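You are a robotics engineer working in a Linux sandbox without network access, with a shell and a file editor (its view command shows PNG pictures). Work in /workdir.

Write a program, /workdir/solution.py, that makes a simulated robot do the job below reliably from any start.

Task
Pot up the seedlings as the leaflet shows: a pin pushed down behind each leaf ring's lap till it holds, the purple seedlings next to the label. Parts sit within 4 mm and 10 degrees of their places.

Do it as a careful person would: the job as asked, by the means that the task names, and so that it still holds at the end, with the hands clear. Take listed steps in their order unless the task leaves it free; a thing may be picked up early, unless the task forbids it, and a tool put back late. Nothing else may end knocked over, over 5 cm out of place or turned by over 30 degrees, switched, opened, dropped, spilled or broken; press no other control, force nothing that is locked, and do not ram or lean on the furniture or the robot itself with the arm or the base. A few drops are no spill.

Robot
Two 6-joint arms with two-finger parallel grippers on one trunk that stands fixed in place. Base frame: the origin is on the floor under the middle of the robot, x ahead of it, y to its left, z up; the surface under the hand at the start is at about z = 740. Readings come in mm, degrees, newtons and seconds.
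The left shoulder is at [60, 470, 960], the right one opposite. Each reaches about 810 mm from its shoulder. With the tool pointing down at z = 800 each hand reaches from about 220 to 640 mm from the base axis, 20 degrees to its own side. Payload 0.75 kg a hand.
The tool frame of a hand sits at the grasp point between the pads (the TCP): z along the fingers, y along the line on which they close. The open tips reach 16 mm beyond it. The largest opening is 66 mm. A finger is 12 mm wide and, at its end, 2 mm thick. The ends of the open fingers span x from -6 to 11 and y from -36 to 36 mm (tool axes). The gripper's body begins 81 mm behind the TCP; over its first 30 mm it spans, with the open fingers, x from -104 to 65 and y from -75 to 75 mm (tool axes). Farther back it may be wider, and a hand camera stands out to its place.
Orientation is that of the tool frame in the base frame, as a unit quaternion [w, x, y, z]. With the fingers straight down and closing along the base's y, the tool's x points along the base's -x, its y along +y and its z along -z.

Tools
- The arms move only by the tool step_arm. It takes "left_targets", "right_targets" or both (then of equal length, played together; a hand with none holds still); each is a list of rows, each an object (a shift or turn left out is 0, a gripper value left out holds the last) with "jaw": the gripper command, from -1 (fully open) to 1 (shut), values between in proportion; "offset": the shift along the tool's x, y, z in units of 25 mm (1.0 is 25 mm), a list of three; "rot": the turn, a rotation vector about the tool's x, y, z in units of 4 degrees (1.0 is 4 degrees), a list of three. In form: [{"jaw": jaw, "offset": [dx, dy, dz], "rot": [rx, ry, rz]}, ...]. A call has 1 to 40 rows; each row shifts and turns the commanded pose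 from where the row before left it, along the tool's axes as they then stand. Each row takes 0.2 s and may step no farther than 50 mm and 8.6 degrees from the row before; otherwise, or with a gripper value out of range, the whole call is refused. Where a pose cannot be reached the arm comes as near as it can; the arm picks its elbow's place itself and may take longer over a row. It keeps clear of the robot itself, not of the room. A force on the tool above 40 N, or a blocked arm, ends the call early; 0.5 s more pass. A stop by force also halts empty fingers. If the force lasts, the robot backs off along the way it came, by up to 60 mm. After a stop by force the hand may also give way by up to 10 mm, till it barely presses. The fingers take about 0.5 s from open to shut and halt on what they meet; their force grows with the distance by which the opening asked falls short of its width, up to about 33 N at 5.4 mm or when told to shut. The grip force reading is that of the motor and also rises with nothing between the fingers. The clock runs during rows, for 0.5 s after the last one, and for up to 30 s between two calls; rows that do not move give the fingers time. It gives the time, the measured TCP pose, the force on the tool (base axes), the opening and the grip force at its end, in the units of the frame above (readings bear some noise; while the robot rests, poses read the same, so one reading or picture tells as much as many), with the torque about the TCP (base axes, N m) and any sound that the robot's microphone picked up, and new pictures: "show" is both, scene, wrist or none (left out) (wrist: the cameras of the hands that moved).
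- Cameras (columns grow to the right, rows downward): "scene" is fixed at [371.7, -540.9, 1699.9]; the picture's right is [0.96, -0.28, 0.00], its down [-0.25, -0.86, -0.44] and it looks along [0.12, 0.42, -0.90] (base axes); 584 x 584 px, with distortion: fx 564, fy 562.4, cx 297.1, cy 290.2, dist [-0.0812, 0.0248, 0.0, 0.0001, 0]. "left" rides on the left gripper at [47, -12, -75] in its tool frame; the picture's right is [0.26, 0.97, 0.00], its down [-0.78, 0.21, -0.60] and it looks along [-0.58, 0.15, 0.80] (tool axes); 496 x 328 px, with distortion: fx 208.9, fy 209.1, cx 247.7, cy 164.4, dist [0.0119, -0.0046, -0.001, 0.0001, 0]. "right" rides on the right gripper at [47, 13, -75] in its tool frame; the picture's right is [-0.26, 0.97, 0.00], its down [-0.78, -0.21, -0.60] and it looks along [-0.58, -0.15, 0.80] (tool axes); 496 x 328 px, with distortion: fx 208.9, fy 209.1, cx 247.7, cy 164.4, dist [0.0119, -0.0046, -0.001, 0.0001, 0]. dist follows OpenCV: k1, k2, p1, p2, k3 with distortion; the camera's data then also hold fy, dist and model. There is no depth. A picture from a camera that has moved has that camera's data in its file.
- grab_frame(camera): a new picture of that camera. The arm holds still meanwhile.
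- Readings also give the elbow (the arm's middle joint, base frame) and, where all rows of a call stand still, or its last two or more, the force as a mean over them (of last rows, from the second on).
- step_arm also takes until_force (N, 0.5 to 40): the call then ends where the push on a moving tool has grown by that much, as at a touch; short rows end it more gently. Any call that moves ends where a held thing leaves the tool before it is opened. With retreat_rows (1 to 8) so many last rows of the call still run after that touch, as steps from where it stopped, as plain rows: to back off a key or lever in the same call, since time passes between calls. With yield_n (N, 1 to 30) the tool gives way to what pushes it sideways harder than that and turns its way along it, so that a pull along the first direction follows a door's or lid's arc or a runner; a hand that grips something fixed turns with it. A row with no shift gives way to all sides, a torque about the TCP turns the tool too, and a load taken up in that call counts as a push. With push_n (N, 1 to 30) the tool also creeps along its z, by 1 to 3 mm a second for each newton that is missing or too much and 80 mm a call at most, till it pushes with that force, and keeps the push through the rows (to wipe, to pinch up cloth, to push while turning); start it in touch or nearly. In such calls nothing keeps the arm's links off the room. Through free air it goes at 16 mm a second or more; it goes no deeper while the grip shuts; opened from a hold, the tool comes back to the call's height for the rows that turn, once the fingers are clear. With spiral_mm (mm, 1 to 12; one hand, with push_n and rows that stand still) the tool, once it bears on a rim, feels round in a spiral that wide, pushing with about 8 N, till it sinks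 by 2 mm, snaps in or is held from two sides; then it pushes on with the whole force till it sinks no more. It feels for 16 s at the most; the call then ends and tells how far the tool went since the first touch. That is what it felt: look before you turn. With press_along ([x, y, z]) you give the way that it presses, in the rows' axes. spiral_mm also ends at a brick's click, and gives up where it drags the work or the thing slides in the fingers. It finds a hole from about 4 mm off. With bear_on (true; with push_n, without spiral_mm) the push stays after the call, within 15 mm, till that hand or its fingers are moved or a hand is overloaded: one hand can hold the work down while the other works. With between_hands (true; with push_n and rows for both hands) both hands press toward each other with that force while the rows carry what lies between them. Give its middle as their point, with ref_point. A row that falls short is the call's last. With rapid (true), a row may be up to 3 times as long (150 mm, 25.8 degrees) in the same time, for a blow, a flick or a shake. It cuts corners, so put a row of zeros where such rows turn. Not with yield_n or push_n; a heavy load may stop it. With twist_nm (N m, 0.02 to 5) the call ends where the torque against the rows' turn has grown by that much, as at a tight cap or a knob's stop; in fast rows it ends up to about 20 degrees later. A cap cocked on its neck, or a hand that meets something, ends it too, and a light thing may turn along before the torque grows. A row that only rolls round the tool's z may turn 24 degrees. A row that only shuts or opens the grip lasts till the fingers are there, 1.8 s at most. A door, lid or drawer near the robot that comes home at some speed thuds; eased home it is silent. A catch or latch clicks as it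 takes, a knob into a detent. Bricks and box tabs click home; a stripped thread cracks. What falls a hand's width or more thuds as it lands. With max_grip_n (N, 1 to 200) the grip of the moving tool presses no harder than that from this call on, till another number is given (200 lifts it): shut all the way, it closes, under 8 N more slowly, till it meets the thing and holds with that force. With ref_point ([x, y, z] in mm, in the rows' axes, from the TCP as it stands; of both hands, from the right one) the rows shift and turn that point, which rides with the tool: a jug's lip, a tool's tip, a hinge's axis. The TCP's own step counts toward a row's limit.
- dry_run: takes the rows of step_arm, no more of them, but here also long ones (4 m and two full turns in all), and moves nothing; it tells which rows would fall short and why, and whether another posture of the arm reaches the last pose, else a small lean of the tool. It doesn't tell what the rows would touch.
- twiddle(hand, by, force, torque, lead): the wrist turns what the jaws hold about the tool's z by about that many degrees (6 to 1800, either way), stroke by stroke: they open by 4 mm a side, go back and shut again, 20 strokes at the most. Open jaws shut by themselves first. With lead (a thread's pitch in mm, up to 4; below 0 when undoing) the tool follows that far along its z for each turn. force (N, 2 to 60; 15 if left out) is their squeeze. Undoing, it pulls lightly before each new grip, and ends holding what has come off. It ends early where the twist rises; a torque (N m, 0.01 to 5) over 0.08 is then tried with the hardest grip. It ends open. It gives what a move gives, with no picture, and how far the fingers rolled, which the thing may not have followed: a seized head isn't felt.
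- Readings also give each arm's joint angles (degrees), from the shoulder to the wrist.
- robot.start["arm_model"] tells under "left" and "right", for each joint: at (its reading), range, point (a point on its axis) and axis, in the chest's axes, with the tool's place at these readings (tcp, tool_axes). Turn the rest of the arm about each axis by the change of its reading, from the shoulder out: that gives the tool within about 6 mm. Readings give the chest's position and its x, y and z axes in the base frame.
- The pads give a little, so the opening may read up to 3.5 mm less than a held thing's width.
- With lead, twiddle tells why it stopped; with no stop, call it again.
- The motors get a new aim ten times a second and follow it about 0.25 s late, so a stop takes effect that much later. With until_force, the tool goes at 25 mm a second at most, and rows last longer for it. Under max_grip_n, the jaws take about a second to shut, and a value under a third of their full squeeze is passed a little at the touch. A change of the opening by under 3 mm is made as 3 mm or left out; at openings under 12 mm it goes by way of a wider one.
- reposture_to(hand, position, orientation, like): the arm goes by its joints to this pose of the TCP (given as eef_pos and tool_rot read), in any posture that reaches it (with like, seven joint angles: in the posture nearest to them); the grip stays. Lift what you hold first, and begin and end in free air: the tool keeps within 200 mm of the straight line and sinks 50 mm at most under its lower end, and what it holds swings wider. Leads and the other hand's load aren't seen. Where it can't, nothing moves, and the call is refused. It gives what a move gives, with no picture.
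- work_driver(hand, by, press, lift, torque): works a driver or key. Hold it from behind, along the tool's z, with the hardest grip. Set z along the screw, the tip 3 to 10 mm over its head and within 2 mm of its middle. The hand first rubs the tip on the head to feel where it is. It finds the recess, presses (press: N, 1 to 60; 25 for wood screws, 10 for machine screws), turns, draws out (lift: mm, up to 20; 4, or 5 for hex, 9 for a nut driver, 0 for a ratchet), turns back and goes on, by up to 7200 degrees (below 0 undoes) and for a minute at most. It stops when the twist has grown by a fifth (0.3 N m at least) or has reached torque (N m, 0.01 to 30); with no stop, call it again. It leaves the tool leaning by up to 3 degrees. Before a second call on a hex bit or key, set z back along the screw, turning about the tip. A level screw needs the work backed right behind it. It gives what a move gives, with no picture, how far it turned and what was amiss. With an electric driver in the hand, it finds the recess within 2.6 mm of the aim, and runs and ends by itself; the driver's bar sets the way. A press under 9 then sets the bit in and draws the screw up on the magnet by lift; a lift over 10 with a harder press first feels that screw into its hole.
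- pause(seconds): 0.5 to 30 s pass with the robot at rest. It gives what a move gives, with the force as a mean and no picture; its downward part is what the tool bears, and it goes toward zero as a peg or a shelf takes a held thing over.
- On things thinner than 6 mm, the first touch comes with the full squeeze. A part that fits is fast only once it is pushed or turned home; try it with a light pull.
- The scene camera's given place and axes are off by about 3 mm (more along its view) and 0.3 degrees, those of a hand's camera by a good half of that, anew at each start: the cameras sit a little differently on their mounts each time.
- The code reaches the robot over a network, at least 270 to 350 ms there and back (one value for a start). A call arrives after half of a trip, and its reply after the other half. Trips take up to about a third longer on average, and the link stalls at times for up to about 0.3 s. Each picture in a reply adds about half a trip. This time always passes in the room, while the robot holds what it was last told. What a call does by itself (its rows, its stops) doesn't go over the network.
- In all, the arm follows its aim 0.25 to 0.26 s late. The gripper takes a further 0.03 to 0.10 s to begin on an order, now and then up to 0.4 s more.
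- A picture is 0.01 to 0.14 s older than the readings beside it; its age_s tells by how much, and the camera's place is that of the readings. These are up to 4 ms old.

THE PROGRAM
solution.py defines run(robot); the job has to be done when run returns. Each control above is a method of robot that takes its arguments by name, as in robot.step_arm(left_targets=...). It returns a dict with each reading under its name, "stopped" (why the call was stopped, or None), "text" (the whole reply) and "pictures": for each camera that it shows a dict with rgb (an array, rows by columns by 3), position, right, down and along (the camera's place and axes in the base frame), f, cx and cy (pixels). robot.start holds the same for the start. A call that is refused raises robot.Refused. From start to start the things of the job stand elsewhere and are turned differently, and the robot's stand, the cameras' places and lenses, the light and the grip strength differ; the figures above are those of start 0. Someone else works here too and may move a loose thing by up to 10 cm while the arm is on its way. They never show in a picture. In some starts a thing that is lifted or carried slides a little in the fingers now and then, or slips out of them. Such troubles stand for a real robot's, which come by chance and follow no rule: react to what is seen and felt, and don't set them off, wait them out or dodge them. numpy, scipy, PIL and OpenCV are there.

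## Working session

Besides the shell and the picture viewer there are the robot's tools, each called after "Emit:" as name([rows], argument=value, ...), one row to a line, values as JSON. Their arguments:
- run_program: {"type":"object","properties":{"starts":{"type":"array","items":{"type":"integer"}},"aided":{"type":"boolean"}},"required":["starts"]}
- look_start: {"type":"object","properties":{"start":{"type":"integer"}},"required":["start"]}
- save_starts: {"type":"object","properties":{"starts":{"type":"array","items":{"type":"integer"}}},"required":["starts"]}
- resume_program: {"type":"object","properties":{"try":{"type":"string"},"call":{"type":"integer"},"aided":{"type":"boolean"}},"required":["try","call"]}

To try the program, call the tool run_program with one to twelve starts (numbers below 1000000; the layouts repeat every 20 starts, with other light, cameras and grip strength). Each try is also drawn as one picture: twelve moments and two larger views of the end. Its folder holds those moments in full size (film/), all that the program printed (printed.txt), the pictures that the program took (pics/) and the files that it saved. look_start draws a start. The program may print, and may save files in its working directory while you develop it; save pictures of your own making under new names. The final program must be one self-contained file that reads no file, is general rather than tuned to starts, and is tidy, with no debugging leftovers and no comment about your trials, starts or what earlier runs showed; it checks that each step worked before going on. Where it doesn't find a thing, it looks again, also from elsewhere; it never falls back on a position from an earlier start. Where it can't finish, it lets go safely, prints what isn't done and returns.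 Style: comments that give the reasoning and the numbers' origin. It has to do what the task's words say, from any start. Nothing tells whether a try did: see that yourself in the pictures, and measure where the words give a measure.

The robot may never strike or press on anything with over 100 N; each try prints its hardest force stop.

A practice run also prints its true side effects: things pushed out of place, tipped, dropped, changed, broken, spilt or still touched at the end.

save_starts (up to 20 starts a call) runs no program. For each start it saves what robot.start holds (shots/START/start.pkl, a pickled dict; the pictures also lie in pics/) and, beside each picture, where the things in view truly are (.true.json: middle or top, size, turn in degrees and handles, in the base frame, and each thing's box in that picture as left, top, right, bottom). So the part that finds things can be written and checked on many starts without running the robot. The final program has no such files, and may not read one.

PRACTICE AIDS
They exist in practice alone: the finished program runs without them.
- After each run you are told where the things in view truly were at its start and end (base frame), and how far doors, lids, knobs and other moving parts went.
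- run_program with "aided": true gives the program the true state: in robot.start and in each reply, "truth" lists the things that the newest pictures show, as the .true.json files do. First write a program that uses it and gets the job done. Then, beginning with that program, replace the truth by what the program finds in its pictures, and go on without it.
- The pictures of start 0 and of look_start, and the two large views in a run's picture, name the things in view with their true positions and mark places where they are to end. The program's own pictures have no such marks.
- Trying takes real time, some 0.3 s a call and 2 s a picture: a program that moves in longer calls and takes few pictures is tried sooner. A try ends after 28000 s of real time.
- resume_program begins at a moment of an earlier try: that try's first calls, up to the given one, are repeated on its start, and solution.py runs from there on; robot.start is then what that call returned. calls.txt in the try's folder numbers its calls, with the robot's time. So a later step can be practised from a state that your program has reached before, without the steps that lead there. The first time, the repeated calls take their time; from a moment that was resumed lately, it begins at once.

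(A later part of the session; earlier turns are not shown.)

View /workdir/tmp/a.png

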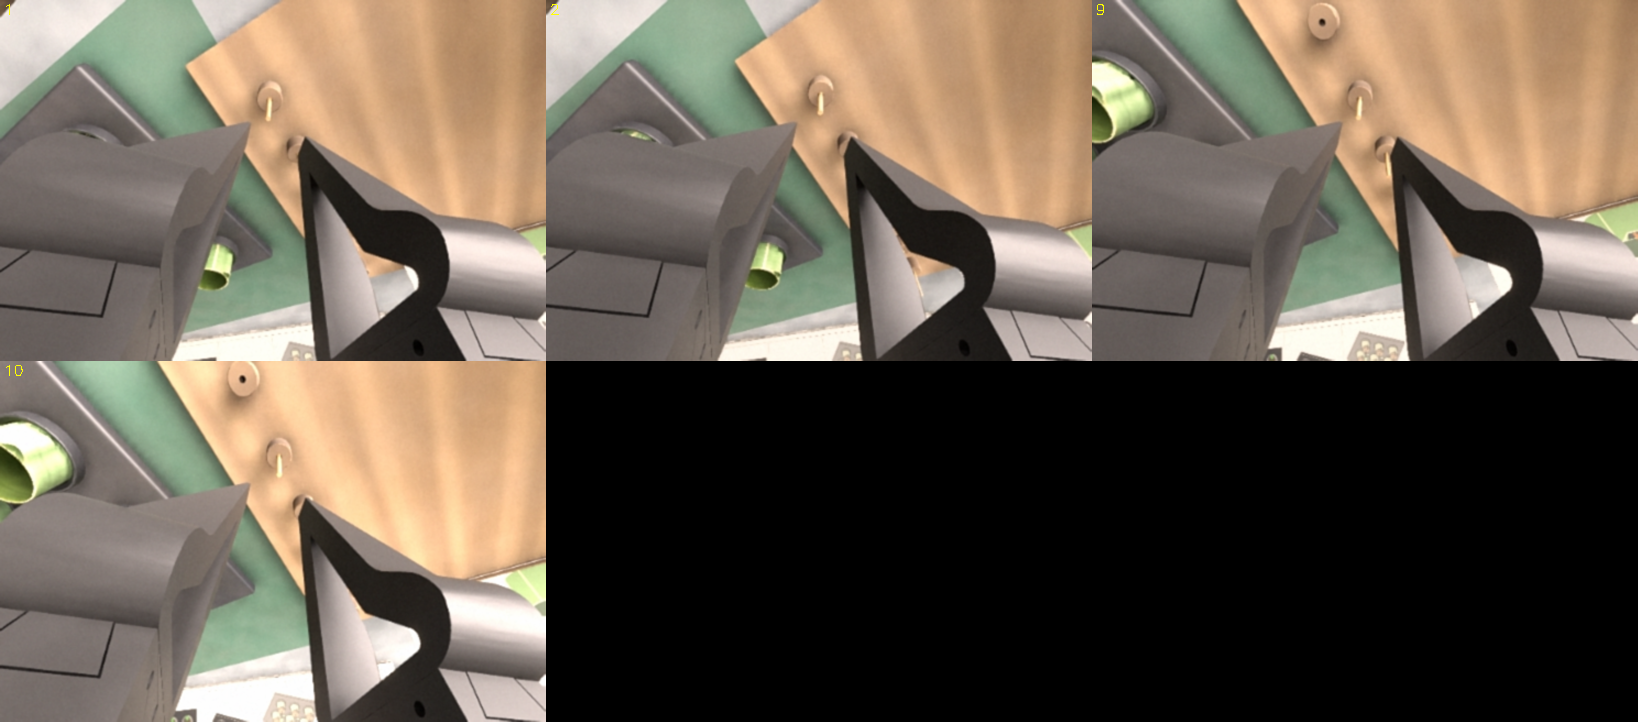

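```bash
cd /workdir && wc -l src/*.py dev/*.py && cat src/s1_base.py src/s2_arm.py
```

```text
   147 src/s1_base.py
   319 src/s2_arm.py
   265 src/s3_view.py
   145 src/s4_tray.py
   135 src/s5_ring.py
    62 src/s6_pin.py
   141 src/s7_plant.py
   198 src/s8_job.py
   287 src/s9_steps.py
    75 dev/dbg.py
    22 dev/e1.py
    32 dev/e10.py
    18 dev/e11.py
    26 dev/e12.py
    16 dev/e13.py
    23 dev/e14.py
    18 dev/e2.py
    40 dev/e20.py
    21 dev/e3.py
    32 dev/e4.py
    19 dev/e5.py
    29 dev/e6.py
    14 dev/e7.py
    43 dev/e8.py
    17 dev/e9.py
    57 dev/kin.py
    41 dev/lib0.py
    16 dev/mont.py
    83 dev/off.py
    14 dev/plot.py
     8 dev/sub.py
    63 dev/vis0.py
  2426 total
import collections
import copy
import itertools
import re

import cv2
import numpy as np
from scipy import ndimage
from scipy.optimize import least_squares

# ---------------------------------------------------------------------------
# Small geometry helpers. Lengths are in mm and angles in degrees throughout.
# ---------------------------------------------------------------------------
UP = np.array([0.0, 0.0, 1.0])
DOWN = np.diag([-1.0, 1.0, -1.0])  # fingers straight down, camera on the robot's side


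class Trouble(Exception):
    """A step did not work out; the text says what was seen or felt."""


class Stuck(Trouble):
    """Trouble that another try would only make worse."""


def turn(vector):
    """Rotation matrix of a rotation vector."""
    return cv2.Rodrigues(np.radians(np.asarray(vector, float)))[0]


def turn_of(matrix):
    """Rotation vector of a rotation matrix."""
    return np.degrees(cv2.Rodrigues(np.ascontiguousarray(matrix))[0].ravel())


def about_z(angle):
    return turn([0, 0, angle])


def about_y(angle):
    return turn([0, angle, 0])


def wrap(angle, period=360.0):
    return (angle + period / 2) % period - period / 2


def unit(v):
    return v / (np.linalg.norm(v, axis=-1, keepdims=True) + 1e-12)


def bearing(v):
    return np.degrees(np.arctan2(v[1], v[0]))


def heading(angle):
    return about_z(angle)[:, 0]


def at(xy, z):
    return np.array([xy[0], xy[1], z], float)


def apart(a, b):
    """Distance as seen from above."""
    return float(np.hypot(a[0] - b[0], a[1] - b[1]))


def tilt_of(axis):
    return float(np.degrees(np.arccos(np.clip(unit(axis)[2], -1, 1))))


def attitude(yaw, lean=0.0):
    """Tool axes with level jaws, facing `yaw`, the tips leaning that way by `lean`."""
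    return about_z(yaw) @ about_y(-lean) @ DOWN


def placed(points, pose):
    """Points of a thing's own frame in the base frame; pose is (x, y, yaw)."""
    return np.asarray(points, float) @ about_z(pose[2]).T + at(pose, 0)


def line(a, b, count):
    """Points on a line, without its ends (corners blur in a picture)."""
    return np.linspace(np.asarray(a, float), np.asarray(b, float), count + 2)[1:-1]


def circle(centre, radius, count=48):
    a = np.linspace(0, 2 * np.pi, count, endpoint=False)
    return np.asarray(centre, float) + radius * np.c_[np.cos(a), np.sin(a), 0 * a]


def arc(centre, radius, middle, half, count):
    a = np.radians(middle + np.linspace(-half, half, count))
    return np.asarray(centre, float) + radius * np.c_[np.cos(a), np.sin(a), 0 * a]


class Body:
    """Where a thing is: the origin and axes of its own frame, in the base frame."""

    def __init__(self, place, axes):
        self.place, self.axes = np.asarray(place, float), axes

    def put(self, place, axes):
        """The same thing somewhere else."""
        other = copy.copy(self)
        other.place, other.axes = np.asarray(place, float), axes
        return other

    def point(self, points):
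        return self.place + np.asarray(points, float) @ self.axes.T

    def local(self, points):
        return (np.asarray(points, float) - self.place) @ self.axes

    def moved(self, values):
        """Shifted by three values and turned about its origin by three more."""
        return self.put(self.place + values[:3], turn([values[3], values[4], 0]) @ about_z(values[5]) @ self.axes)

    def raised(self, by):
        return self.put(self.place + by * UP, self.axes)

    def upright(self, twist=0.0):
        return self.put(self.place, about_z(self.yaw + twist))

    def within(self, frame):
        """The same body in the frame of another one."""
        return self.put(frame.local(self.place), frame.axes.T @ self.axes)

    def carried(self, frame):
        """A body that is given in the frame of another one, in the base frame."""
        return self.put(frame.point(self.place), frame.axes @ self.axes)

    def hand_pose(self, held):
        """Where the hand is when the thing that it holds as `held` is here."""
        axes = self.axes @ held.axes.T
        return self.place - axes @ held.place, axes

    @property
    def yaw(self):
        return bearing(self.axes[:, 0])

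    @property
    def tilt(self):
        return tilt_of(self.axes[:, 2])


# ---------------------------------------------------------------------------
# The arms
# ---------------------------------------------------------------------------
OPEN = 66.0  # largest opening
SHUT = 0.5  # a smaller reading means empty fingers; on a pin it is 1.2
TIP = np.array([4.0, 0.0, 15.0])  # middle of the fingers' ends in the tool frame

# Friction holds each joint (base, shoulder, elbow, forearm, wrist, roll) anywhere in a band
# about its command, and the arm's weight shifts that band. These are the leads of the command
# that keep a joint going backward and forward, as small test steps show them with the hand
# 500 mm out. They are refined from the readings while the arm works.
LEADS = np.array([[-0.27, -1.90, -1.00, -0.15, -0.17, -0.35], [0.23, -0.29, -0.20, 0.15, 0.07, 0.15]])
SMALLEST_STEP = np.array([0.04, 0.04, 0.08, 0.04, 0.03, 0.1])  # under 0.5 mm at the tool
STIFFNESS = 2400.0  # of shoulder and elbow, in N mm per degree, as measured against the tray
EASY_REACH = 580.0  # of the wrist from the shoulder, with the elbow still bent by 30 degrees


def eased(rows):
    """Shares of a way for each row, slower at both ends."""
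    t = np.linspace(0, 1, int(1.2 * rows) + 2)[1:]
    return t - np.sin(2 * np.pi * t) / (4 * np.pi)


class Arm:
    """One arm: kinematics, moves that make up for the joints' friction, pictures.

    Poses given to and returned by its methods are true ones: the motors' readings
    corrected by `error` (an offset for each joint and a shift), which `calibrate`
    finds from pictures of the tray.
    """

    def __init__(self, robot, side):
        self.robot, self.side = robot, side
        model = robot.start["arm_model"][side]
        points = np.array(model["point"])
        self.shoulder = points[1] + robot.start["chest position"]
        self.upper = np.linalg.norm(points[3] - points[1])
        self.fore = np.linalg.norm(points[5] - points[3])
        self.hand = np.linalg.norm(model["tcp"] - points[5])
        self.error = np.zeros(9)
        self.leads, self.doubt = LEADS.copy(), np.full(6, 0.1)
        self.opening, self.snapped, self.astray = OPEN, False, True
        self.held = self.source = None  # the part in the hand: in the tool frame, and where it came from
        self.lost_at = None  # where a part may have been left behind
        self.read(robot.start)
        self.command = self.joints.copy()
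        picture, (place, axes) = robot.start["pictures"][side], self.forward(self.joints)
        self.mount_axes = axes.T @ camera_axes(picture)
        self.mount = axes.T @ (picture["position"] - place)

    # -- kinematics: a base turn, two links and a wrist whose three axes meet --

    def forward(self, q):
        a, b = np.radians([q[1], q[1] + q[2]])
        out = self.upper * np.sin(a) + self.fore * np.sin(b)
        high = self.upper * np.cos(a) + self.fore * np.cos(b)
        axes = about_z(q[0]) @ about_y(q[1] + q[2]) @ about_z(q[3]) @ about_y(q[4]) @ about_z(q[5])
        return self.shoulder + out * heading(q[0]) + high * UP + self.hand * axes[:, 2], axes

    def inverse(self, place, axes):
        wrist = place - self.hand * axes[:, 2] - self.shoulder
        cosine = (wrist @ wrist - self.upper ** 2 - self.fore ** 2) / (2 * self.upper * self.fore)
        bend = np.arccos(np.clip(cosine, -1, 1))
        lift = np.arctan2(np.hypot(*wrist[:2]), wrist[2]) - np.arctan2(
            self.fore * np.sin(bend), self.upper + self.fore * np.cos(bend))
        m = (about_z(bearing(wrist)) @ about_y(np.degrees(lift + bend))).T @ axes
        return np.r_[bearing(wrist), np.degrees([
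            lift, bend, np.arctan2(m[1, 2], m[0, 2]), np.arccos(np.clip(m[2, 2], -1, 1)),
            np.arctan2(m[2, 1], -m[2, 0])])]

    def slack(self, place, axes):
        """Degrees left before the arm is too stretched, folded or twisted to work well.

        The shoulder ends at 81 degrees from upright and the roll at 175; a straight
        elbow or wrist is singular.
        """
        q = self.joints_for(place, axes)
        return min(77 - q[1], (q[2] - 34) / 2, 150 - q[2], (q[4] - 18) / 2, 118 - q[4],
                   (75 - abs(q[3])) / 2, (165 - abs(q[5])) / 2)

    # -- readings --

    def read(self, reply):
        self.reply = reply
        w, *v = unit(np.array(reply[self.side + "_tool_rot"]))
        axes = turn(unit(np.array(v)) * 2 * np.degrees(np.arctan2(np.linalg.norm(v), w)))
        self.joints = self.inverse(np.array(reply[self.side + "_eef_pos"]), axes)
        self.width = reply[self.side + "_width"]
        self.force = np.array(reply[self.side + "_force"], float)
        self.snapped |= "snap" in reply["text"]

    def pose_at(self, joints, error=None):
        error = self.error if error is None else error
        place, axes = self.forward(joints + error[:6])
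        return place + error[6:], axes

    def joints_for(self, place, axes):
        return self.inverse(place - self.error[6:], axes) - self.error[:6]

    @property
    def place(self):
        return self.pose_at(self.joints)[0]

    @property
    def axes(self):
        return self.pose_at(self.joints)[1]

    @property
    def tool(self):
        return Body(*self.pose_at(self.joints))

    def point(self, in_tool):
        return self.tool.point(in_tool)

    # -- moving --

    def rows_for(self, commands):
        """Rows of step_arm for joint commands, and for each row the number of commands before it."""
        rows, done, (place, axes) = [], [], self.forward(self.command)
        jaw = float(np.clip(1 - 2 * self.opening / OPEN, -1, 1))
        for index, q in enumerate(commands):
            next_place, next_axes = self.forward(q)
            shift, spin = next_place - place, turn_of(axes.T @ next_axes)
            parts = int(max(np.linalg.norm(shift) / 48, np.linalg.norm(spin) / 8.3)) + 1
            for _ in range(parts):
                rows.append({"jaw": jaw, "offset": (axes.T @ shift / parts / 25).round(6).tolist(),
                             "rot": (spin / parts / 4).round(6).tolist()})
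                done.append(index)
                axes = axes @ turn(spin / parts)
            place, axes = next_place, next_axes
        return rows, done

    def send(self, commands, look=False, **options):
        """Play joint commands. Returns the picture at their end, if asked for."""
        while len(commands):
            rows, done = self.rows_for(commands)
            count = len(commands) if len(rows) <= 40 else done[40]
            shown = {"show": "wrist"} if look and count == len(commands) else {}
            targets = [row for row, index in zip(rows, done) if index < count]
            self.read(self.robot.step_arm(**{self.side + "_targets": targets}, **shown, **options))
            self.command, stopped = np.array(commands[count - 1], float), self.reply["stopped"]
            if stopped or "out of reach" in self.reply["text"]:
                # The rest of the rows was dropped, and the arm is now told to stay where it is.
                self.command = self.joints + np.minimum(self.lead(self.joints, 1), 0)  # it has sagged since
                self.doubt, self.astray = self.doubt + 0.1, True
                if "left the tool" not in (stopped or ""):
                    raise Trouble(f"the {self.side} arm stopped: {stopped or 'out of reach'}")
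                # A light grip on something soft sets this stop off, too. So the place is noted,
                # the move goes on, and the next picture tells whether the thing is gone.
                self.lost_at = self.place
                row = re.search(r"row (\d+)", stopped)
                count = min(done[int(row.group(1)) - 1] if row else count, len(commands) - 1)
            commands = commands[count:]
        return View(self) if look else None

    def lead(self, q, way):
        """How far the command must lie ahead of joints that go one way (-1, 1) or are to rest (0)."""
        place, axes = self.forward(q)
        load = apart(place - 0.7 * self.hand * axes[:, 2], self.shoulder) / 500  # on the shoulder
        return (self.leads.mean(0) + way * (self.leads[1] - self.leads[0]) / 2) * [1, load, 1, 1, 1, 1]

    def follow(self, path, look=False, free=True):
        """Lead the joints along a path, and leave them in the middle of their bands, where they don't creep.

        Unless the hand may bear on something (`free` false), the lag that is left at the
        end teaches where the bands lie.
        """
        commands, start, last, way = [], self.joints, self.joints, np.zeros(6)
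        for q in path:
            moves = np.abs(q - last) > SMALLEST_STEP
            way, last = np.where(moves, np.sign(q - last), way), np.where(moves, q, last)
            commands.append(last + self.lead(last, way))
        view = self.send(commands + commands[-1:] * 2 + [last + self.lead(last, 0)], look)
        if free:
            # A Kalman filter on each band's place; a single move ends about 0.15 degrees off by chance.
            self.doubt += 0.001 + 0.0002 * np.abs(last - start).max()
            short = np.clip(last - self.joints, -1, 1)
            gain = self.doubt / (self.doubt + 0.15 ** 2) * ((way != 0) | (np.abs(short) > 0.2))
            self.doubt *= 1 - gain
            usual = LEADS[1] - LEADS[0]
            width = np.clip(self.leads[1] - self.leads[0] + 0.1 * way * np.clip(short, -0.2, 0.2), 0.6 * usual, 2 * usual)
            self.leads = self.leads.mean(0) + gain * short + np.outer([-0.5, 0.5], width)
        return view

    def reposture(self, place, axes):
        """Go to a pose in free air by the robot's own planner, after which the command is known exactly."""
        q = self.joints_for(place, axes)
        q = q + self.lead(q, 0)
        place, axes = self.forward(q)
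        half_turn = np.radians(turn_of(axes)) / 2
        angle = np.linalg.norm(half_turn)
        self.read(self.robot.reposture_to(
            hand=self.side, position=place.tolist(), orientation=[np.cos(angle), *(np.sin(angle) * unit(half_turn))]))
        self.command, self.leads = q, self.leads - self.leads.mean(0) + LEADS.mean(0)
        self.doubt, self.astray = self.doubt + 0.02, False

    def straight(self, start, end, step):
        """Joint angles along a straight line between two poses, at about `step` mm a row."""
        spin = turn_of(end[1] @ start[1].T)
        rows = max(np.linalg.norm(end[0] - start[0]) / step, np.linalg.norm(spin) / min(5.0, step / 2))
        return [self.joints_for(start[0] + s * (end[0] - start[0]), turn(s * spin) @ start[1]) for s in eased(rows)]

    def move(self, place, axes=None, step=15.0, look=False, free=True):
        end = place, self.axes if axes is None else axes
        return self.follow(self.straight((self.place, self.axes), end, step), look, free)

    def within_reach(self, place, axes):
        """The place, drawn toward the shoulder as far as the arm needs it."""
        back = unit(at(self.shoulder - place, 0))
        return next((place + d * back for d in range(0, 300, 4) if self.joints_for(place + d * back, axes)[2] > 20), place)

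    def travel(self, place, axes, height, look=False):
        """Up to `height`, across and down again.

        Across it goes joint by joint, which never winds the wrist past its stop and bows
        upward, not downward.
        """
        stops = [(self.place, self.axes)]
        for p, a in stops[0], (place, axes):
            stops.append((self.within_reach(at(p, max(height, p[2])), a), a))
        if self.astray and height:  # after a stop the command is known only roughly
            self.move(*stops[1])
            self.reposture(*stops[1])
            stops[0] = stops[1]
        first, last = (self.joints_for(*stop) for stop in stops[1:])
        rows = max(np.linalg.norm(stops[2][0] - stops[1][0]) / 30, np.abs(last - first).max() / 6)
        return self.follow(self.straight(*stops[:2], 20) + [first + s * (last - first) for s in eased(rows)]
                           + self.straight(stops[2], (place, axes), 15), look)

    def lean_for(self, points, facing):
        """The least lean with which the tool reaches points near the table, facing that way."""
        offset = (np.asarray(points) - self.shoulder)[..., :2]
        along = offset @ heading(facing)[:2]
        room = along ** 2 - (offset ** 2).sum(-1) + EASY_REACH ** 2
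        needed = np.where(room > 0, along - np.sqrt(np.abs(room)), np.inf)
        return np.degrees(np.arcsin(np.clip(needed / self.hand, 0, 1)))

    def facing(self, point):
        return bearing(point - self.shoulder)

    def jacobian(self, in_tool):
        """Shift of a point of the tool per degree of each joint."""
        def where(q):
            place, axes = self.pose_at(q)
            return place + axes @ in_tool
        return np.array([(where(self.joints + d) - where(self.joints)) / 0.01 for d in np.eye(6) * 0.01]).T

    def nudge(self, shift, in_tool, look=False, free=True):
        """Shift a point of the tool by a millimetre or two.

        The big joints stick and slip in steps of 1 to 2 mm, the wrist's in steps of a
        third of that. So the wrist does all sideways work and the shoulder the height.
        """
        used, rows = ([1, 3, 4], 3) if shift[2] else ([3, 4], 2)
        change = np.zeros(6)
        change[used] = np.linalg.solve(self.jacobian(in_tool)[:rows, used], shift[:rows])
        return self.follow([self.joints + change], look, free)

    def trim(self, in_tool, target, within=0.7, height=2.0, tries=6):
        """Take out what friction has left of a move, going by the readings."""
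        for _ in range(tries):
            miss = target - self.point(in_tool)
            miss[2] *= abs(miss[2]) > height
            if np.linalg.norm(miss) < within or self.astray:
                break
            if np.linalg.norm(miss) < 6:
                self.nudge(miss, in_tool)
            else:
                self.move(self.place + miss, step=3.0)

    def bring(self, in_tool, target, axes, within=0.7, step=10.0):
        """Bring a point of the tool to a target."""
        self.move(target - axes @ in_tool, axes, step)
        self.trim(in_tool, target, within)

    def press(self, in_tool, target, most, careful=False):
        """Push a point of the tool down to a target, or until a snap is heard or it bears `most` newtons.

        Sending the tool deeper would not do: under load the shoulder lags behind and the wrist
        doesn't, which swings the tips out by half the lag. So the load is put on shoulder and
        elbow in small steps, and the wrist keeps the point over the target. If `careful`, the
        point is lined up by itself before each step. Returns whether it got down to the target.
        """
        load, self.snapped = 0.0, False
        for _ in range(50):
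            if self.snapped or load > most or self.point(in_tool)[2] < target[2]:
                break
            # A step of 1.5 N is one of 2 mm in free air. The shoulder's arc leads inward, so it starts farther out.
            arc = self.jacobian(in_tool)[:, 1]
            aim = target + arc / arc[2]
            if careful:
                self.trim(in_tool, aim, 0.7, np.inf, 3)
            self.bear(in_tool, aim, 1.5 + 1.2 * load)
            load = max((self.command - self.joints - self.lead(self.joints, 1))[1] / self.give(in_tool)[1], 0)
        for rest in np.arange(load - 6, 0, -6):
            self.bear(in_tool, target, rest)
        return self.point(in_tool)[2] < target[2]

    def give(self, in_tool):
        """Degrees by which shoulder and elbow yield to each newton from below."""
        return -np.degrees(self.jacobian(in_tool)[2]) * [0, 1, 1, 0, 0, 0] / STIFFNESS

    def bear(self, in_tool, target, load):
        """One step of `press`: the commands that hold a point over a target against a load."""
        miss, change = (target - self.point(in_tool))[:2], np.zeros(6)
        if np.linalg.norm(miss) > 0.7:
            change[3:5] = np.linalg.solve(self.jacobian(in_tool)[:2, 3:5], miss)
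        way = np.r_[0, 1, 0, np.clip(change[3:5] / 0.1, -1, 1), 0]
        command = self.joints + change + self.lead(self.joints, way) + load * self.give(in_tool)
        self.send([(self.command + command) / 2, command])

    def jaws(self, opening, force=200, rows=4, look=False):
        self.opening = opening
        return self.send([self.command] * rows, look, max_grip_n=force)

    def look(self):
        return self.send([self.command], look=True)
```

```bash
cd /workdir && cat src/s3_view.py src/s4_tray.py
```

```text
# ---------------------------------------------------------------------------
# Pictures, and fitting known outlines to them
# ---------------------------------------------------------------------------
# Outline of the finger on the tool's +y side when fully open, in the tool frame: a point
# on its back, the two corners of its end and a point on its inner edge.
FINGER = np.array([[12.1, 44.25, -5.0], [8.9, 33.1, 14.5], [-0.65, 32.5, 13.1], [-10.6, 35.3, -15.0]])
# Its root, generously, for masking it out of pictures.
FINGER_ROOT = np.array([[22.0, 80.0, -40.0], [-22.0, 34.0, -55.0], [22.0, 33.0, -45.0], [-22.0, 90.0, -55.0]])


def camera_axes(picture):
    u, _, vt = np.linalg.svd(np.c_[picture["right"], picture["down"], picture["along"]])
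    return u @ vt


def sample(image, pixels):
    return ndimage.map_coordinates(image, [pixels[..., 1], pixels[..., 0]], order=1, mode="nearest")


class View:
    """A hand camera's picture, with the pose of the hand that took it."""

    def __init__(self, arm):
        picture = arm.reply["pictures"][arm.side]
        self.arm, self.joints, self.width = arm, arm.joints, arm.width
        self.rgb = cv2.GaussianBlur(np.asarray(picture["rgb"], np.float32), (0, 0), 0.6)
        self.focal = np.array([picture["f"], picture["fy"]])
        self.centre = np.array([picture["cx"], picture["cy"]])
        self.distortion = np.array(picture["dist"], float)
        self.correct()
        # Measures in per cent of the brightness, so that exposure does not matter. Colour is
        # divided by the neighbourhood's brightness: a pixel's own would shift the edges.
        red, green, blue = np.moveaxis(self.rgb, 2, 0)
        grey = self.rgb.mean(2)
        self.around = around = (cv2.GaussianBlur(grey, (0, 0), 6) + 25) / 100
        self.light = grey / around
        self.greenness = cv2.GaussianBlur(green - red, (0, 0), 0.7) / around
        self.warmth = cv2.GaussianBlur(red - blue, (0, 0), 0.5) / around
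        self.whole = np.zeros(self.light.shape, np.float32)
        self.whole[3:-3, 3:-3] = 1
        self.free = self.whole.copy()
        for sign in (-1, 1):
            finger = (np.r_[FINGER, FINGER_ROOT] - [0, (OPEN - self.width) / 2, 0]) * [1, sign, 1]
            self.hide(self.tool.point(finger), 4)
        self.fingers = self.free == 0

    def correct(self):
        """Place the camera by what is now known of the arm."""
        self.tool = Body(*self.arm.pose_at(self.joints))
        self.eye, self.axes = self.tool.point(self.arm.mount), self.tool.axes @ self.arm.mount_axes

    def project(self, points):
        local = (np.asarray(points, float) - self.eye) @ self.axes
        flat = np.clip(local[..., :2] / np.maximum(local[..., 2:], 1.0), -20, 20)
        x, y = flat[..., 0], flat[..., 1]
        r = np.minimum(x * x + y * y, 3.0)  # the lens model holds inside the picture only
        k1, k2, p1, p2, k3 = self.distortion
        gain = 1 + r * (k1 + r * (k2 + r * k3))
        return np.stack([x * gain + 2 * p1 * x * y + p2 * (r + 2 * x * x),
                         y * gain + p1 * (r + 2 * y * y) + 2 * p2 * x * y], -1) * self.focal + self.centre

    def pixels_per_mm(self, point):
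        return self.focal[0] / max((point - self.eye) @ self.axes[:, 2], 1.0)

    def read(self, image, points):
        return sample(image, self.project(points))

    def ray(self, pixels):
        pixels = np.asarray(pixels, float)
        matrix = np.array([[self.focal[0], 0, self.centre[0]], [0, self.focal[1], self.centre[1]], [0, 0, 1]])
        flat = cv2.undistortPoints(pixels.reshape(-1, 1, 2), matrix, self.distortion)[:, 0]
        return unit(np.c_[flat, np.ones(len(flat))] @ self.axes.T).reshape(pixels.shape[:-1] + (3,))

    def on_level(self, pixels, z):
        ray = self.ray(pixels)
        return self.eye + ray * (z - self.eye[2]) / np.minimum(ray[..., 2:], -1e-3)

    def silhouette(self, points, margin=0):
        """Mask of the convex body that the points span."""
        mask = np.zeros(self.light.shape, np.uint8)
        hull = cv2.convexHull(np.round(self.project(points)).astype(np.int32))
        cv2.fillConvexPoly(mask, hull, 1)
        if margin:
            cv2.polylines(mask, [hull], True, 1, 2 * margin)
        return mask > 0

    def hide(self, points, margin=2):
        """Leave a body that is in the way out of all that is measured from now on."""
        self.free[self.silhouette(points, margin)] = 0

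    def grey(self, image):
        """What a colour measure reads on grey in this light: the fingers are grey."""
        return float(np.median(image[self.fingers]))

    def leaf(self):
        """1 where the picture has the warm green of leaves; the mat's green is bluish."""
        red, green, blue = np.moveaxis(self.balanced(), 2, 0)
        return ((green > 1.04 * red) & (green > 1.2 * blue) & (red > blue)).astype(np.float32)

    def wood(self):
        return ((self.warmth > self.grey(self.warmth) + 10) & (self.greenness < self.grey(self.greenness) - 3)).astype(np.float32)

    def tint(self, colour):
        """High where the picture has the colour of green leaves, purple leaves or the yellow label."""
        red, green, blue = np.moveaxis(self.balanced(), 2, 0)
        return {"green": np.minimum(green - red, red - blue), "purple": np.minimum(red, blue) - green,
                "yellow": np.minimum(red, green) - blue}[colour] / self.around

    def balanced(self):
        """The picture without the camera's colour cast."""
        cast = np.array([np.median(self.rgb[..., c][self.fingers] / self.rgb[self.fingers].mean(1).clip(1))
                         for c in range(3)])
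        return self.rgb / cast

    def sees(self, points):
        return self.read(self.free, points) > 0.99

    def plan(self, image, centre, z, half, cell):
        """An image as seen from straight above on the level z; rows run along x."""
        steps = np.arange(-half, half + cell / 2, cell)
        x, y = np.meshgrid(centre[0] + steps, centre[1] + steps, indexing="ij")
        grid = np.stack([x, y, np.full_like(x, z)], -1)
        pixels = self.project(grid).astype(np.float32)
        seen = cv2.remap(self.free, pixels, None, cv2.INTER_NEAREST, borderValue=0) > 0
        return cv2.remap(image, pixels, None, cv2.INTER_LINEAR), seen, grid


class Curve:
    """Points along an edge or line of a model, and what it looks like in a picture.

    kind "line": brighter than both sides; "rise" / "fall": the image rises / falls
    toward the right of the way that the points run in the picture. `least` is the contrast
    that counts, and `free` marks where nothing hides it, if not the view's own mask.
    """

    def __init__(self, points, image, kind, least, free=None):
        self.points, self.image, self.kind, self.least, self.free = points, image, kind, least, free

    def seen(self, view):
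        return view.read(view.free if self.free is None else self.free, self.points) > 0.99

    def response(self, pixels, normals):
        def across(offset):
            return sample(self.image, pixels + offset * normals)
        if self.kind == "line":
            return across(0) - (across(-1.6) + across(1.6)) / 2
        step = across(0.9) - across(-0.9)
        return step if self.kind == "rise" else -step

    def normals(self, view):
        pixels = view.project(self.points)
        return pixels, unit(np.gradient(pixels, axis=0))[:, ::-1] * [-1, 1]

    def search(self, view, reach):
        """For each point: the best match across the curve, the normal, seen?, matched?"""
        pixels, normals = self.normals(view)
        offsets = np.arange(-reach, reach + 0.01, 0.25)
        profile = self.response(pixels[:, None] + normals[:, None] * offsets[:, None], normals[:, None])
        best = profile.argmax(1)
        inner = np.clip(best, 1, len(offsets) - 2)
        a, b, c = (profile[np.arange(len(best)), inner + d] for d in (-1, 0, 1))
        found = pixels + normals * (offsets[inner] + 0.125 * np.clip((a - c) / (a - 2 * b + c - 1e-6), -2, 2))[:, None]
        seen = self.seen(view)
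        matched = seen & (b > self.least) & (best == inner)
        return found, normals, seen, matched


class Fit:
    """Parameters of a model that make its curves lie on the picture's edges.

    `model(values)` gives the curves. Each round looks for them a little less far around
    the present guess and solves by robust least squares; `spread` says how far each
    value may be expected to lie from its first guess. `share` is the part of the
    visible points that ended on an edge, `scatter` each value's standard error.
    """

    def __init__(self, view, model, guess, spread, reaches, start=None):
        guess, spread = np.array(guess, float), np.array(spread, float)
        values = guess if start is None else start
        self.tool = view.tool

        def project(v):
            points = np.concatenate([curve.points for curve in model(v)])
            return view.project(points)

        for reach in reaches:
            curves = model(values)
            found, normals, seen, matched = (np.concatenate(part) for part in zip(
                *(curve.search(view, reach) for curve in curves)))
            here = project(values)
            slopes = np.array([((project(values + d) - here) * normals).sum(1) / 0.02
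                               for d in np.eye(len(values)) * 0.02]).T
            miss, change = ((found - here) * normals).sum(1), np.zeros(len(values))
            # Neighbouring points err alike, so each counts as if good to 0.7 px only.
            scale = max(0.35, reach / 4)
            for _ in range(6):
                weights = matched / (1 + ((miss - slopes @ change) / scale) ** 2) / (2 * scale) ** 2
                normal = slopes.T @ (slopes * weights[:, None]) + np.diag(spread ** -2.0)
                change = np.linalg.solve(normal, slopes.T @ (weights * miss) + (guess - values) / spread ** 2)
            values = values + change
        self.values, self.curves = values, model(values)
        self.scatter = np.sqrt(np.diag(np.linalg.inv(normal)))
        self.miss = miss - slopes @ change
        self.hit, self.seen = matched & (np.abs(self.miss) < 0.8), seen
        self.share = self.hit.sum() / max(seen.sum(), 1)

    def share_of(self, first, last=None):
        """Hit and seen points of some of the curves."""
        ends = np.cumsum([0] + [len(curve.points) for curve in self.curves])
        part = slice(ends[first], ends[first + 1 if last is None else last])
        return self.hit[part].sum() / max(self.seen[part].sum(), 1), int(self.seen[part].sum())


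def shifted(curves, pivot, lift, tilt_x, tilt_y):
    """Curves of a model that is raised and tilted about a point."""
    axes = turn([tilt_x, tilt_y, 0])
    for curve in curves:
        curve.points = (curve.points - pivot) @ axes.T + pivot + lift * UP
    return curves


def peaks(score, count, gap):
    """Indices of the highest places of a map, at least `gap` cells apart."""
    score = np.nan_to_num(score, nan=-1e9)
    top = (score == ndimage.maximum_filter(score, gap)) & (score > -1e9)
    return sorted(zip(*np.nonzero(top)), key=lambda index: -score[index])[:count]


def local_mean(image, seen, kernel, least):
    """Mean of the seen cells under a kernel; NaN where under `least` of them are seen."""
    kernel, seen = kernel.astype(np.float32) / kernel.sum(), seen.astype(np.float32)
    total, part = (cv2.filter2D(a, -1, kernel, borderType=cv2.BORDER_CONSTANT) for a in (image * seen, seen))
    return np.where(part > least, total / np.maximum(part, 1e-6), np.nan)


def strength(view, curves, most=2):
    """How well curves lie on their edges as they stand, for choosing among first guesses."""
    return sum(np.clip(c.response(*c.normals(view)) / c.least, 0, most) @ c.seen(view) for c in curves)


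def calibrate_mount(arm, views):
    """Find where the camera really sits from the outline of the open fingers.

    It is off by a few millimetres, more than a pin allows. The fingers may be darker or
    brighter than the ground, but only they keep their colour from view to view.
    """
    view = views[0]
    change = np.hypot(np.std([v.warmth for v in views], 0), np.std([v.greenness for v in views], 0))

    def model(offset):
        return [Curve(view.tool.point(line(a, b, count) * [1, sign, 1] - offset), change,
                      "rise" if sign > 0 else "fall", 2.5, view.whole)
                for sign in (-1, 1) for a, b, count in zip(FINGER, FINGER[1:], (24, 8, 24))]

    guesses = itertools.product(np.arange(-5, 5.1), np.arange(-5, 5.1), np.arange(-7.5, 7.6, 2.5))
    guess = max(guesses, key=lambda offset: strength(view, model(np.array(offset))))
    fit = Fit(view, model, guess, [3, 3, 3], (3, 2.5, 2))
    if fit.share < 0.7:
        raise Trouble(f"the {arm.side} camera does not show the fingers clearly")
    arm.mount = arm.mount + fit.values
    for view in views:
        view.correct()
    return fit


# ---------------------------------------------------------------------------
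# The tray. Its frame: x along the rows, y from the front toward the label.
# The sizes of all things were measured in hand camera pictures.
# ---------------------------------------------------------------------------
TABLE = 740.0
BOARD = TABLE + 8  # top of both boards
PLATE = TABLE + 12  # top of the tray's plate, whose edge is 8 mm thick
COLLAR = PLATE + 10
SEAT = PLATE + 2  # what stands in a collar rests at this height
TRAY_HALF = np.array([115.0, 90.0])
SOCKETS = np.array([[x, y, 0.0] for y in (25, -45) for x in (70, 0, -70)])  # label's row first
SLOT = np.array([0.0, 75.0, TABLE + 34])
BOARD_HALF = np.array([150.0, 125.0])
HOLDERS = np.array([[x, -85.0, 0.0] for x in range(-110, 111, 44)])  # of the pins, in their board's frame


def corners(pose, half=TRAY_HALF):
    return placed([[*half * s, 0] for s in ((1, 1), (-1, 1), (-1, -1), (1, -1))], pose)


def plate_edges(view, outline, top):
    """The outline of a plate 8 mm thick: where its side shows, that is the side's lower edge."""
    for a, b in zip(outline, np.roll(outline, -1, 0)):
        yield line(a, b, 50) + UP * (top - 8 * (np.cross(b - a, view.eye - a)[2] < 0))


def rectangles(view, inside, outside, half, centre, z):
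    """Poses of the three best rectangles of a size, with one image high inside and another round them."""
    cell, yaws, scores = 5.0, np.arange(0, 180, 5), []
    x, y = np.meshgrid(*[np.arange(-42, 43) * cell] * 2, indexing="ij")
    (inside, seen, grid), (outside, _, _) = (view.plan(image, centre, z, 350, cell) for image in (inside, outside))
    for c, s, _ in map(heading, yaws):
        beyond = np.maximum(np.abs(c * x + s * y) - half[0], np.abs(c * y - s * x) - half[1])
        scores.append(local_mean(outside, seen, (beyond > 3) & (beyond < 22), 0.3) + local_mean(inside, seen, beyond < -3, 0.4))
    return [np.r_[grid[i, j, :2], yaws[k]] for k, i, j in peaks(np.array(scores), 3, 7)]


def tray_curves(view, values, marks):
    """The plate's outline on the green mat, the tops of the collars' dark walls, and further curves in its frame."""
    curves = [Curve(edge, view.greenness, "rise", 3) for edge in plate_edges(view, corners(values[:3]), PLATE)]
    for socket in placed(SOCKETS, values[:3]):
        near = bearing(view.eye - socket)
        curves.append(Curve(arc(at(socket, COLLAR - 0.3), 23.75, near, 70, 12), view.light, "fall", 4))
        curves.append(Curve(arc(at(socket, COLLAR - 2.5), 20.25, near + 180, 70, 12), view.light, "rise", 4))
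    curves += [Curve(placed(mark.points, values), mark.image, mark.kind, mark.least, mark.free) for mark in marks]
    return shifted(curves, at(values, PLATE), *values[3:])


def fit_tray(view, pose, rough=False, lift=0.0, marks=()):
    """Values: x, y, yaw, and how far the tray seems raised and tilted. None if it isn't there.

    `rough` allows for an arm that is not calibrated yet.
    """
    level = [15, 4, 4] if rough else [1.5, 0.4, 0.4]
    fit = Fit(view, lambda v: tray_curves(view, v, ())[:4], [*pose, 0, 0, 0], [15, 15, 5, *level],
              (20, 14, 8, 4) if rough else (10, 6, 4), np.array([*pose, lift, 0, 0]))
    fit = Fit(view, lambda v: tray_curves(view, v, marks), [*pose, 0, 0, 0], [30, 30, 10, *level], (5, 3, 2, 2), fit.values)
    (outline, outline_seen), (inner, inner_seen) = fit.share_of(0, 4), fit.share_of(4, len(fit.curves))
    good = outline > 0.5 and outline_seen > 15 and (inner > 0.5 or inner_seen < 10 and not rough)
    return fit if good and fit.scatter[:2].max() < 1.5 else None


def search_tray(view, rough=False):
    """Look all over a picture for a grey rectangle of the tray's size with green round it."""
    green, fits = np.clip(view.greenness - view.grey(view.greenness), -30, 30), []
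    for lift in (0, -25, 25) if rough else (0,):  # a camera that is tilted sees it too large or small
        for pose in rectangles(view, -np.abs(green), np.maximum(green, 0), TRAY_HALF, (470, 40), PLATE + lift):
            fits += [fit_tray(view, pose - [0, 0, flip], rough, lift) for flip in (0, 180)]
    return max(filter(None, fits), key=lambda fit: fit.hit.sum(), default=None)


def search_board(view, centre):
    """The pins' board, from its edge along the pins and the two corners there, or None."""
    def outline(values):
        _, near, along, far = plate_edges(view, corners(values, BOARD_HALF), BOARD)
        return [Curve(edge, view.warmth, "fall", 6) for edge in (along, near, far[:14])]  # a card stands on the rest

    fits = [Fit(view, outline, [x, y, wrap(yaw, 90)], [25, 25, 5], (24, 14, 8, 4, 3))
            for x, y, yaw in rectangles(view, view.wood(), -view.wood(), BOARD_HALF, centre, BOARD)]
    fits = [fit for fit in fits if all(share > 0.6 and seen > 12 for share, seen in map(fit.share_of, (0, 1)))]
    return max(fits, key=lambda fit: fit.hit.sum(), default=None)


def calibrate(arm, sightings):
    """Fit the joints' offsets to (view, fit) pairs of the resting tray. Returns its pose and each view's misfit."""
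    measured = []  # the hand's pose in the tray's frame
    for view, fit in sightings:
        x, y, yaw, lift, tilt_x, tilt_y = fit.values
        axes = turn([tilt_x, tilt_y, 0]) @ about_z(yaw)
        measured.append((view.joints, axes.T @ (fit.tool.place - [x, y, PLATE + lift]), axes.T @ fit.tool.axes))
    first = sightings[-1][1].values[:3]

    def misses(v):
        error, pose = v[:9], v[9:]
        parts = []
        for joints, place, axes in measured:
            true_place, true_axes = arm.pose_at(joints, error)
            parts += [(placed(place, pose) + PLATE * UP - true_place) / 0.6,
                      turn_of(about_z(pose[2]) @ axes @ true_axes.T) / 0.15]
        # As the robot's description says, the readings are some degrees off but only some
        # millimetres at the tips.
        parts += [error / [1.5, 0.5, 0.7, 4, 2, 3, 20, 20, 20],
                  (arm.pose_at(joints, error)[0] - arm.forward(joints)[0]) / 8,
                  (pose - first) / 100]
        return np.concatenate(parts)

    solution = least_squares(misses, np.r_[arm.error, first], loss="soft_l1", f_scale=1.5)
    arm.error = solution.x[:9]
    for view, _ in sightings:
        view.correct()
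    return solution.x[9:], np.abs(solution.fun[:6 * len(measured)]).reshape(-1, 6).max(1)


class Mat:
    """Map of the mat as far as the boards leave it free. The tray is kept on it, and so on the table."""

    CELL = 3.0

    def __init__(self, views, tray):
        mat = wood = looks = 0
        for view in views:
            green, seen, self.grid = view.plan(view.greenness - view.grey(view.greenness), tray, TABLE, 330, self.CELL)
            warm = view.plan(view.warmth - view.grey(view.warmth), tray, TABLE, 330, self.CELL)[0]
            mat = mat + (seen & (green > 12) & (warm < 0))  # leaves are a warmer green
            wood, looks = wood + (seen & (green < -5) & (warm > 15)), looks + seen
        mat, wood = (cv2.morphologyEx((votes > 0.45 * looks).astype(np.uint8), cv2.MORPH_OPEN, np.ones((size, size)))
                     for votes, size in ((mat, 3), (wood, 7)))
        # Only the green patches that reach up to the tray are mat; it goes on under the tray.
        labels = cv2.connectedComponents(mat)[1]
        beside = (np.abs((self.grid - at(tray, TABLE)) @ about_z(tray[2]))[..., :2] < TRAY_HALF + 25).all(-1)
        cells = cv2.findNonZero(np.isin(labels, labels[beside & (mat > 0)]).astype(np.uint8))
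        if cells is None or len(cells) * self.CELL ** 2 < 30000:
            raise Trouble("the mat under the tray is not seen")
        free = cv2.fillConvexPoly(np.zeros_like(mat), cv2.convexHull(cells), 1) * (1 - wood)
        self.room_map = cv2.distanceTransform(free, cv2.DIST_L2, 5) * self.CELL
        self.middle = self.places(30).mean(0)

    def room(self, points):
        """How far points are from the mat's edge or a board."""
        return sample(self.room_map, (np.asarray(points)[..., :2] - self.grid[0, 0, :2])[..., ::-1] / self.CELL)

    def places(self, least):
        return self.grid[self.room_map >= least]
```

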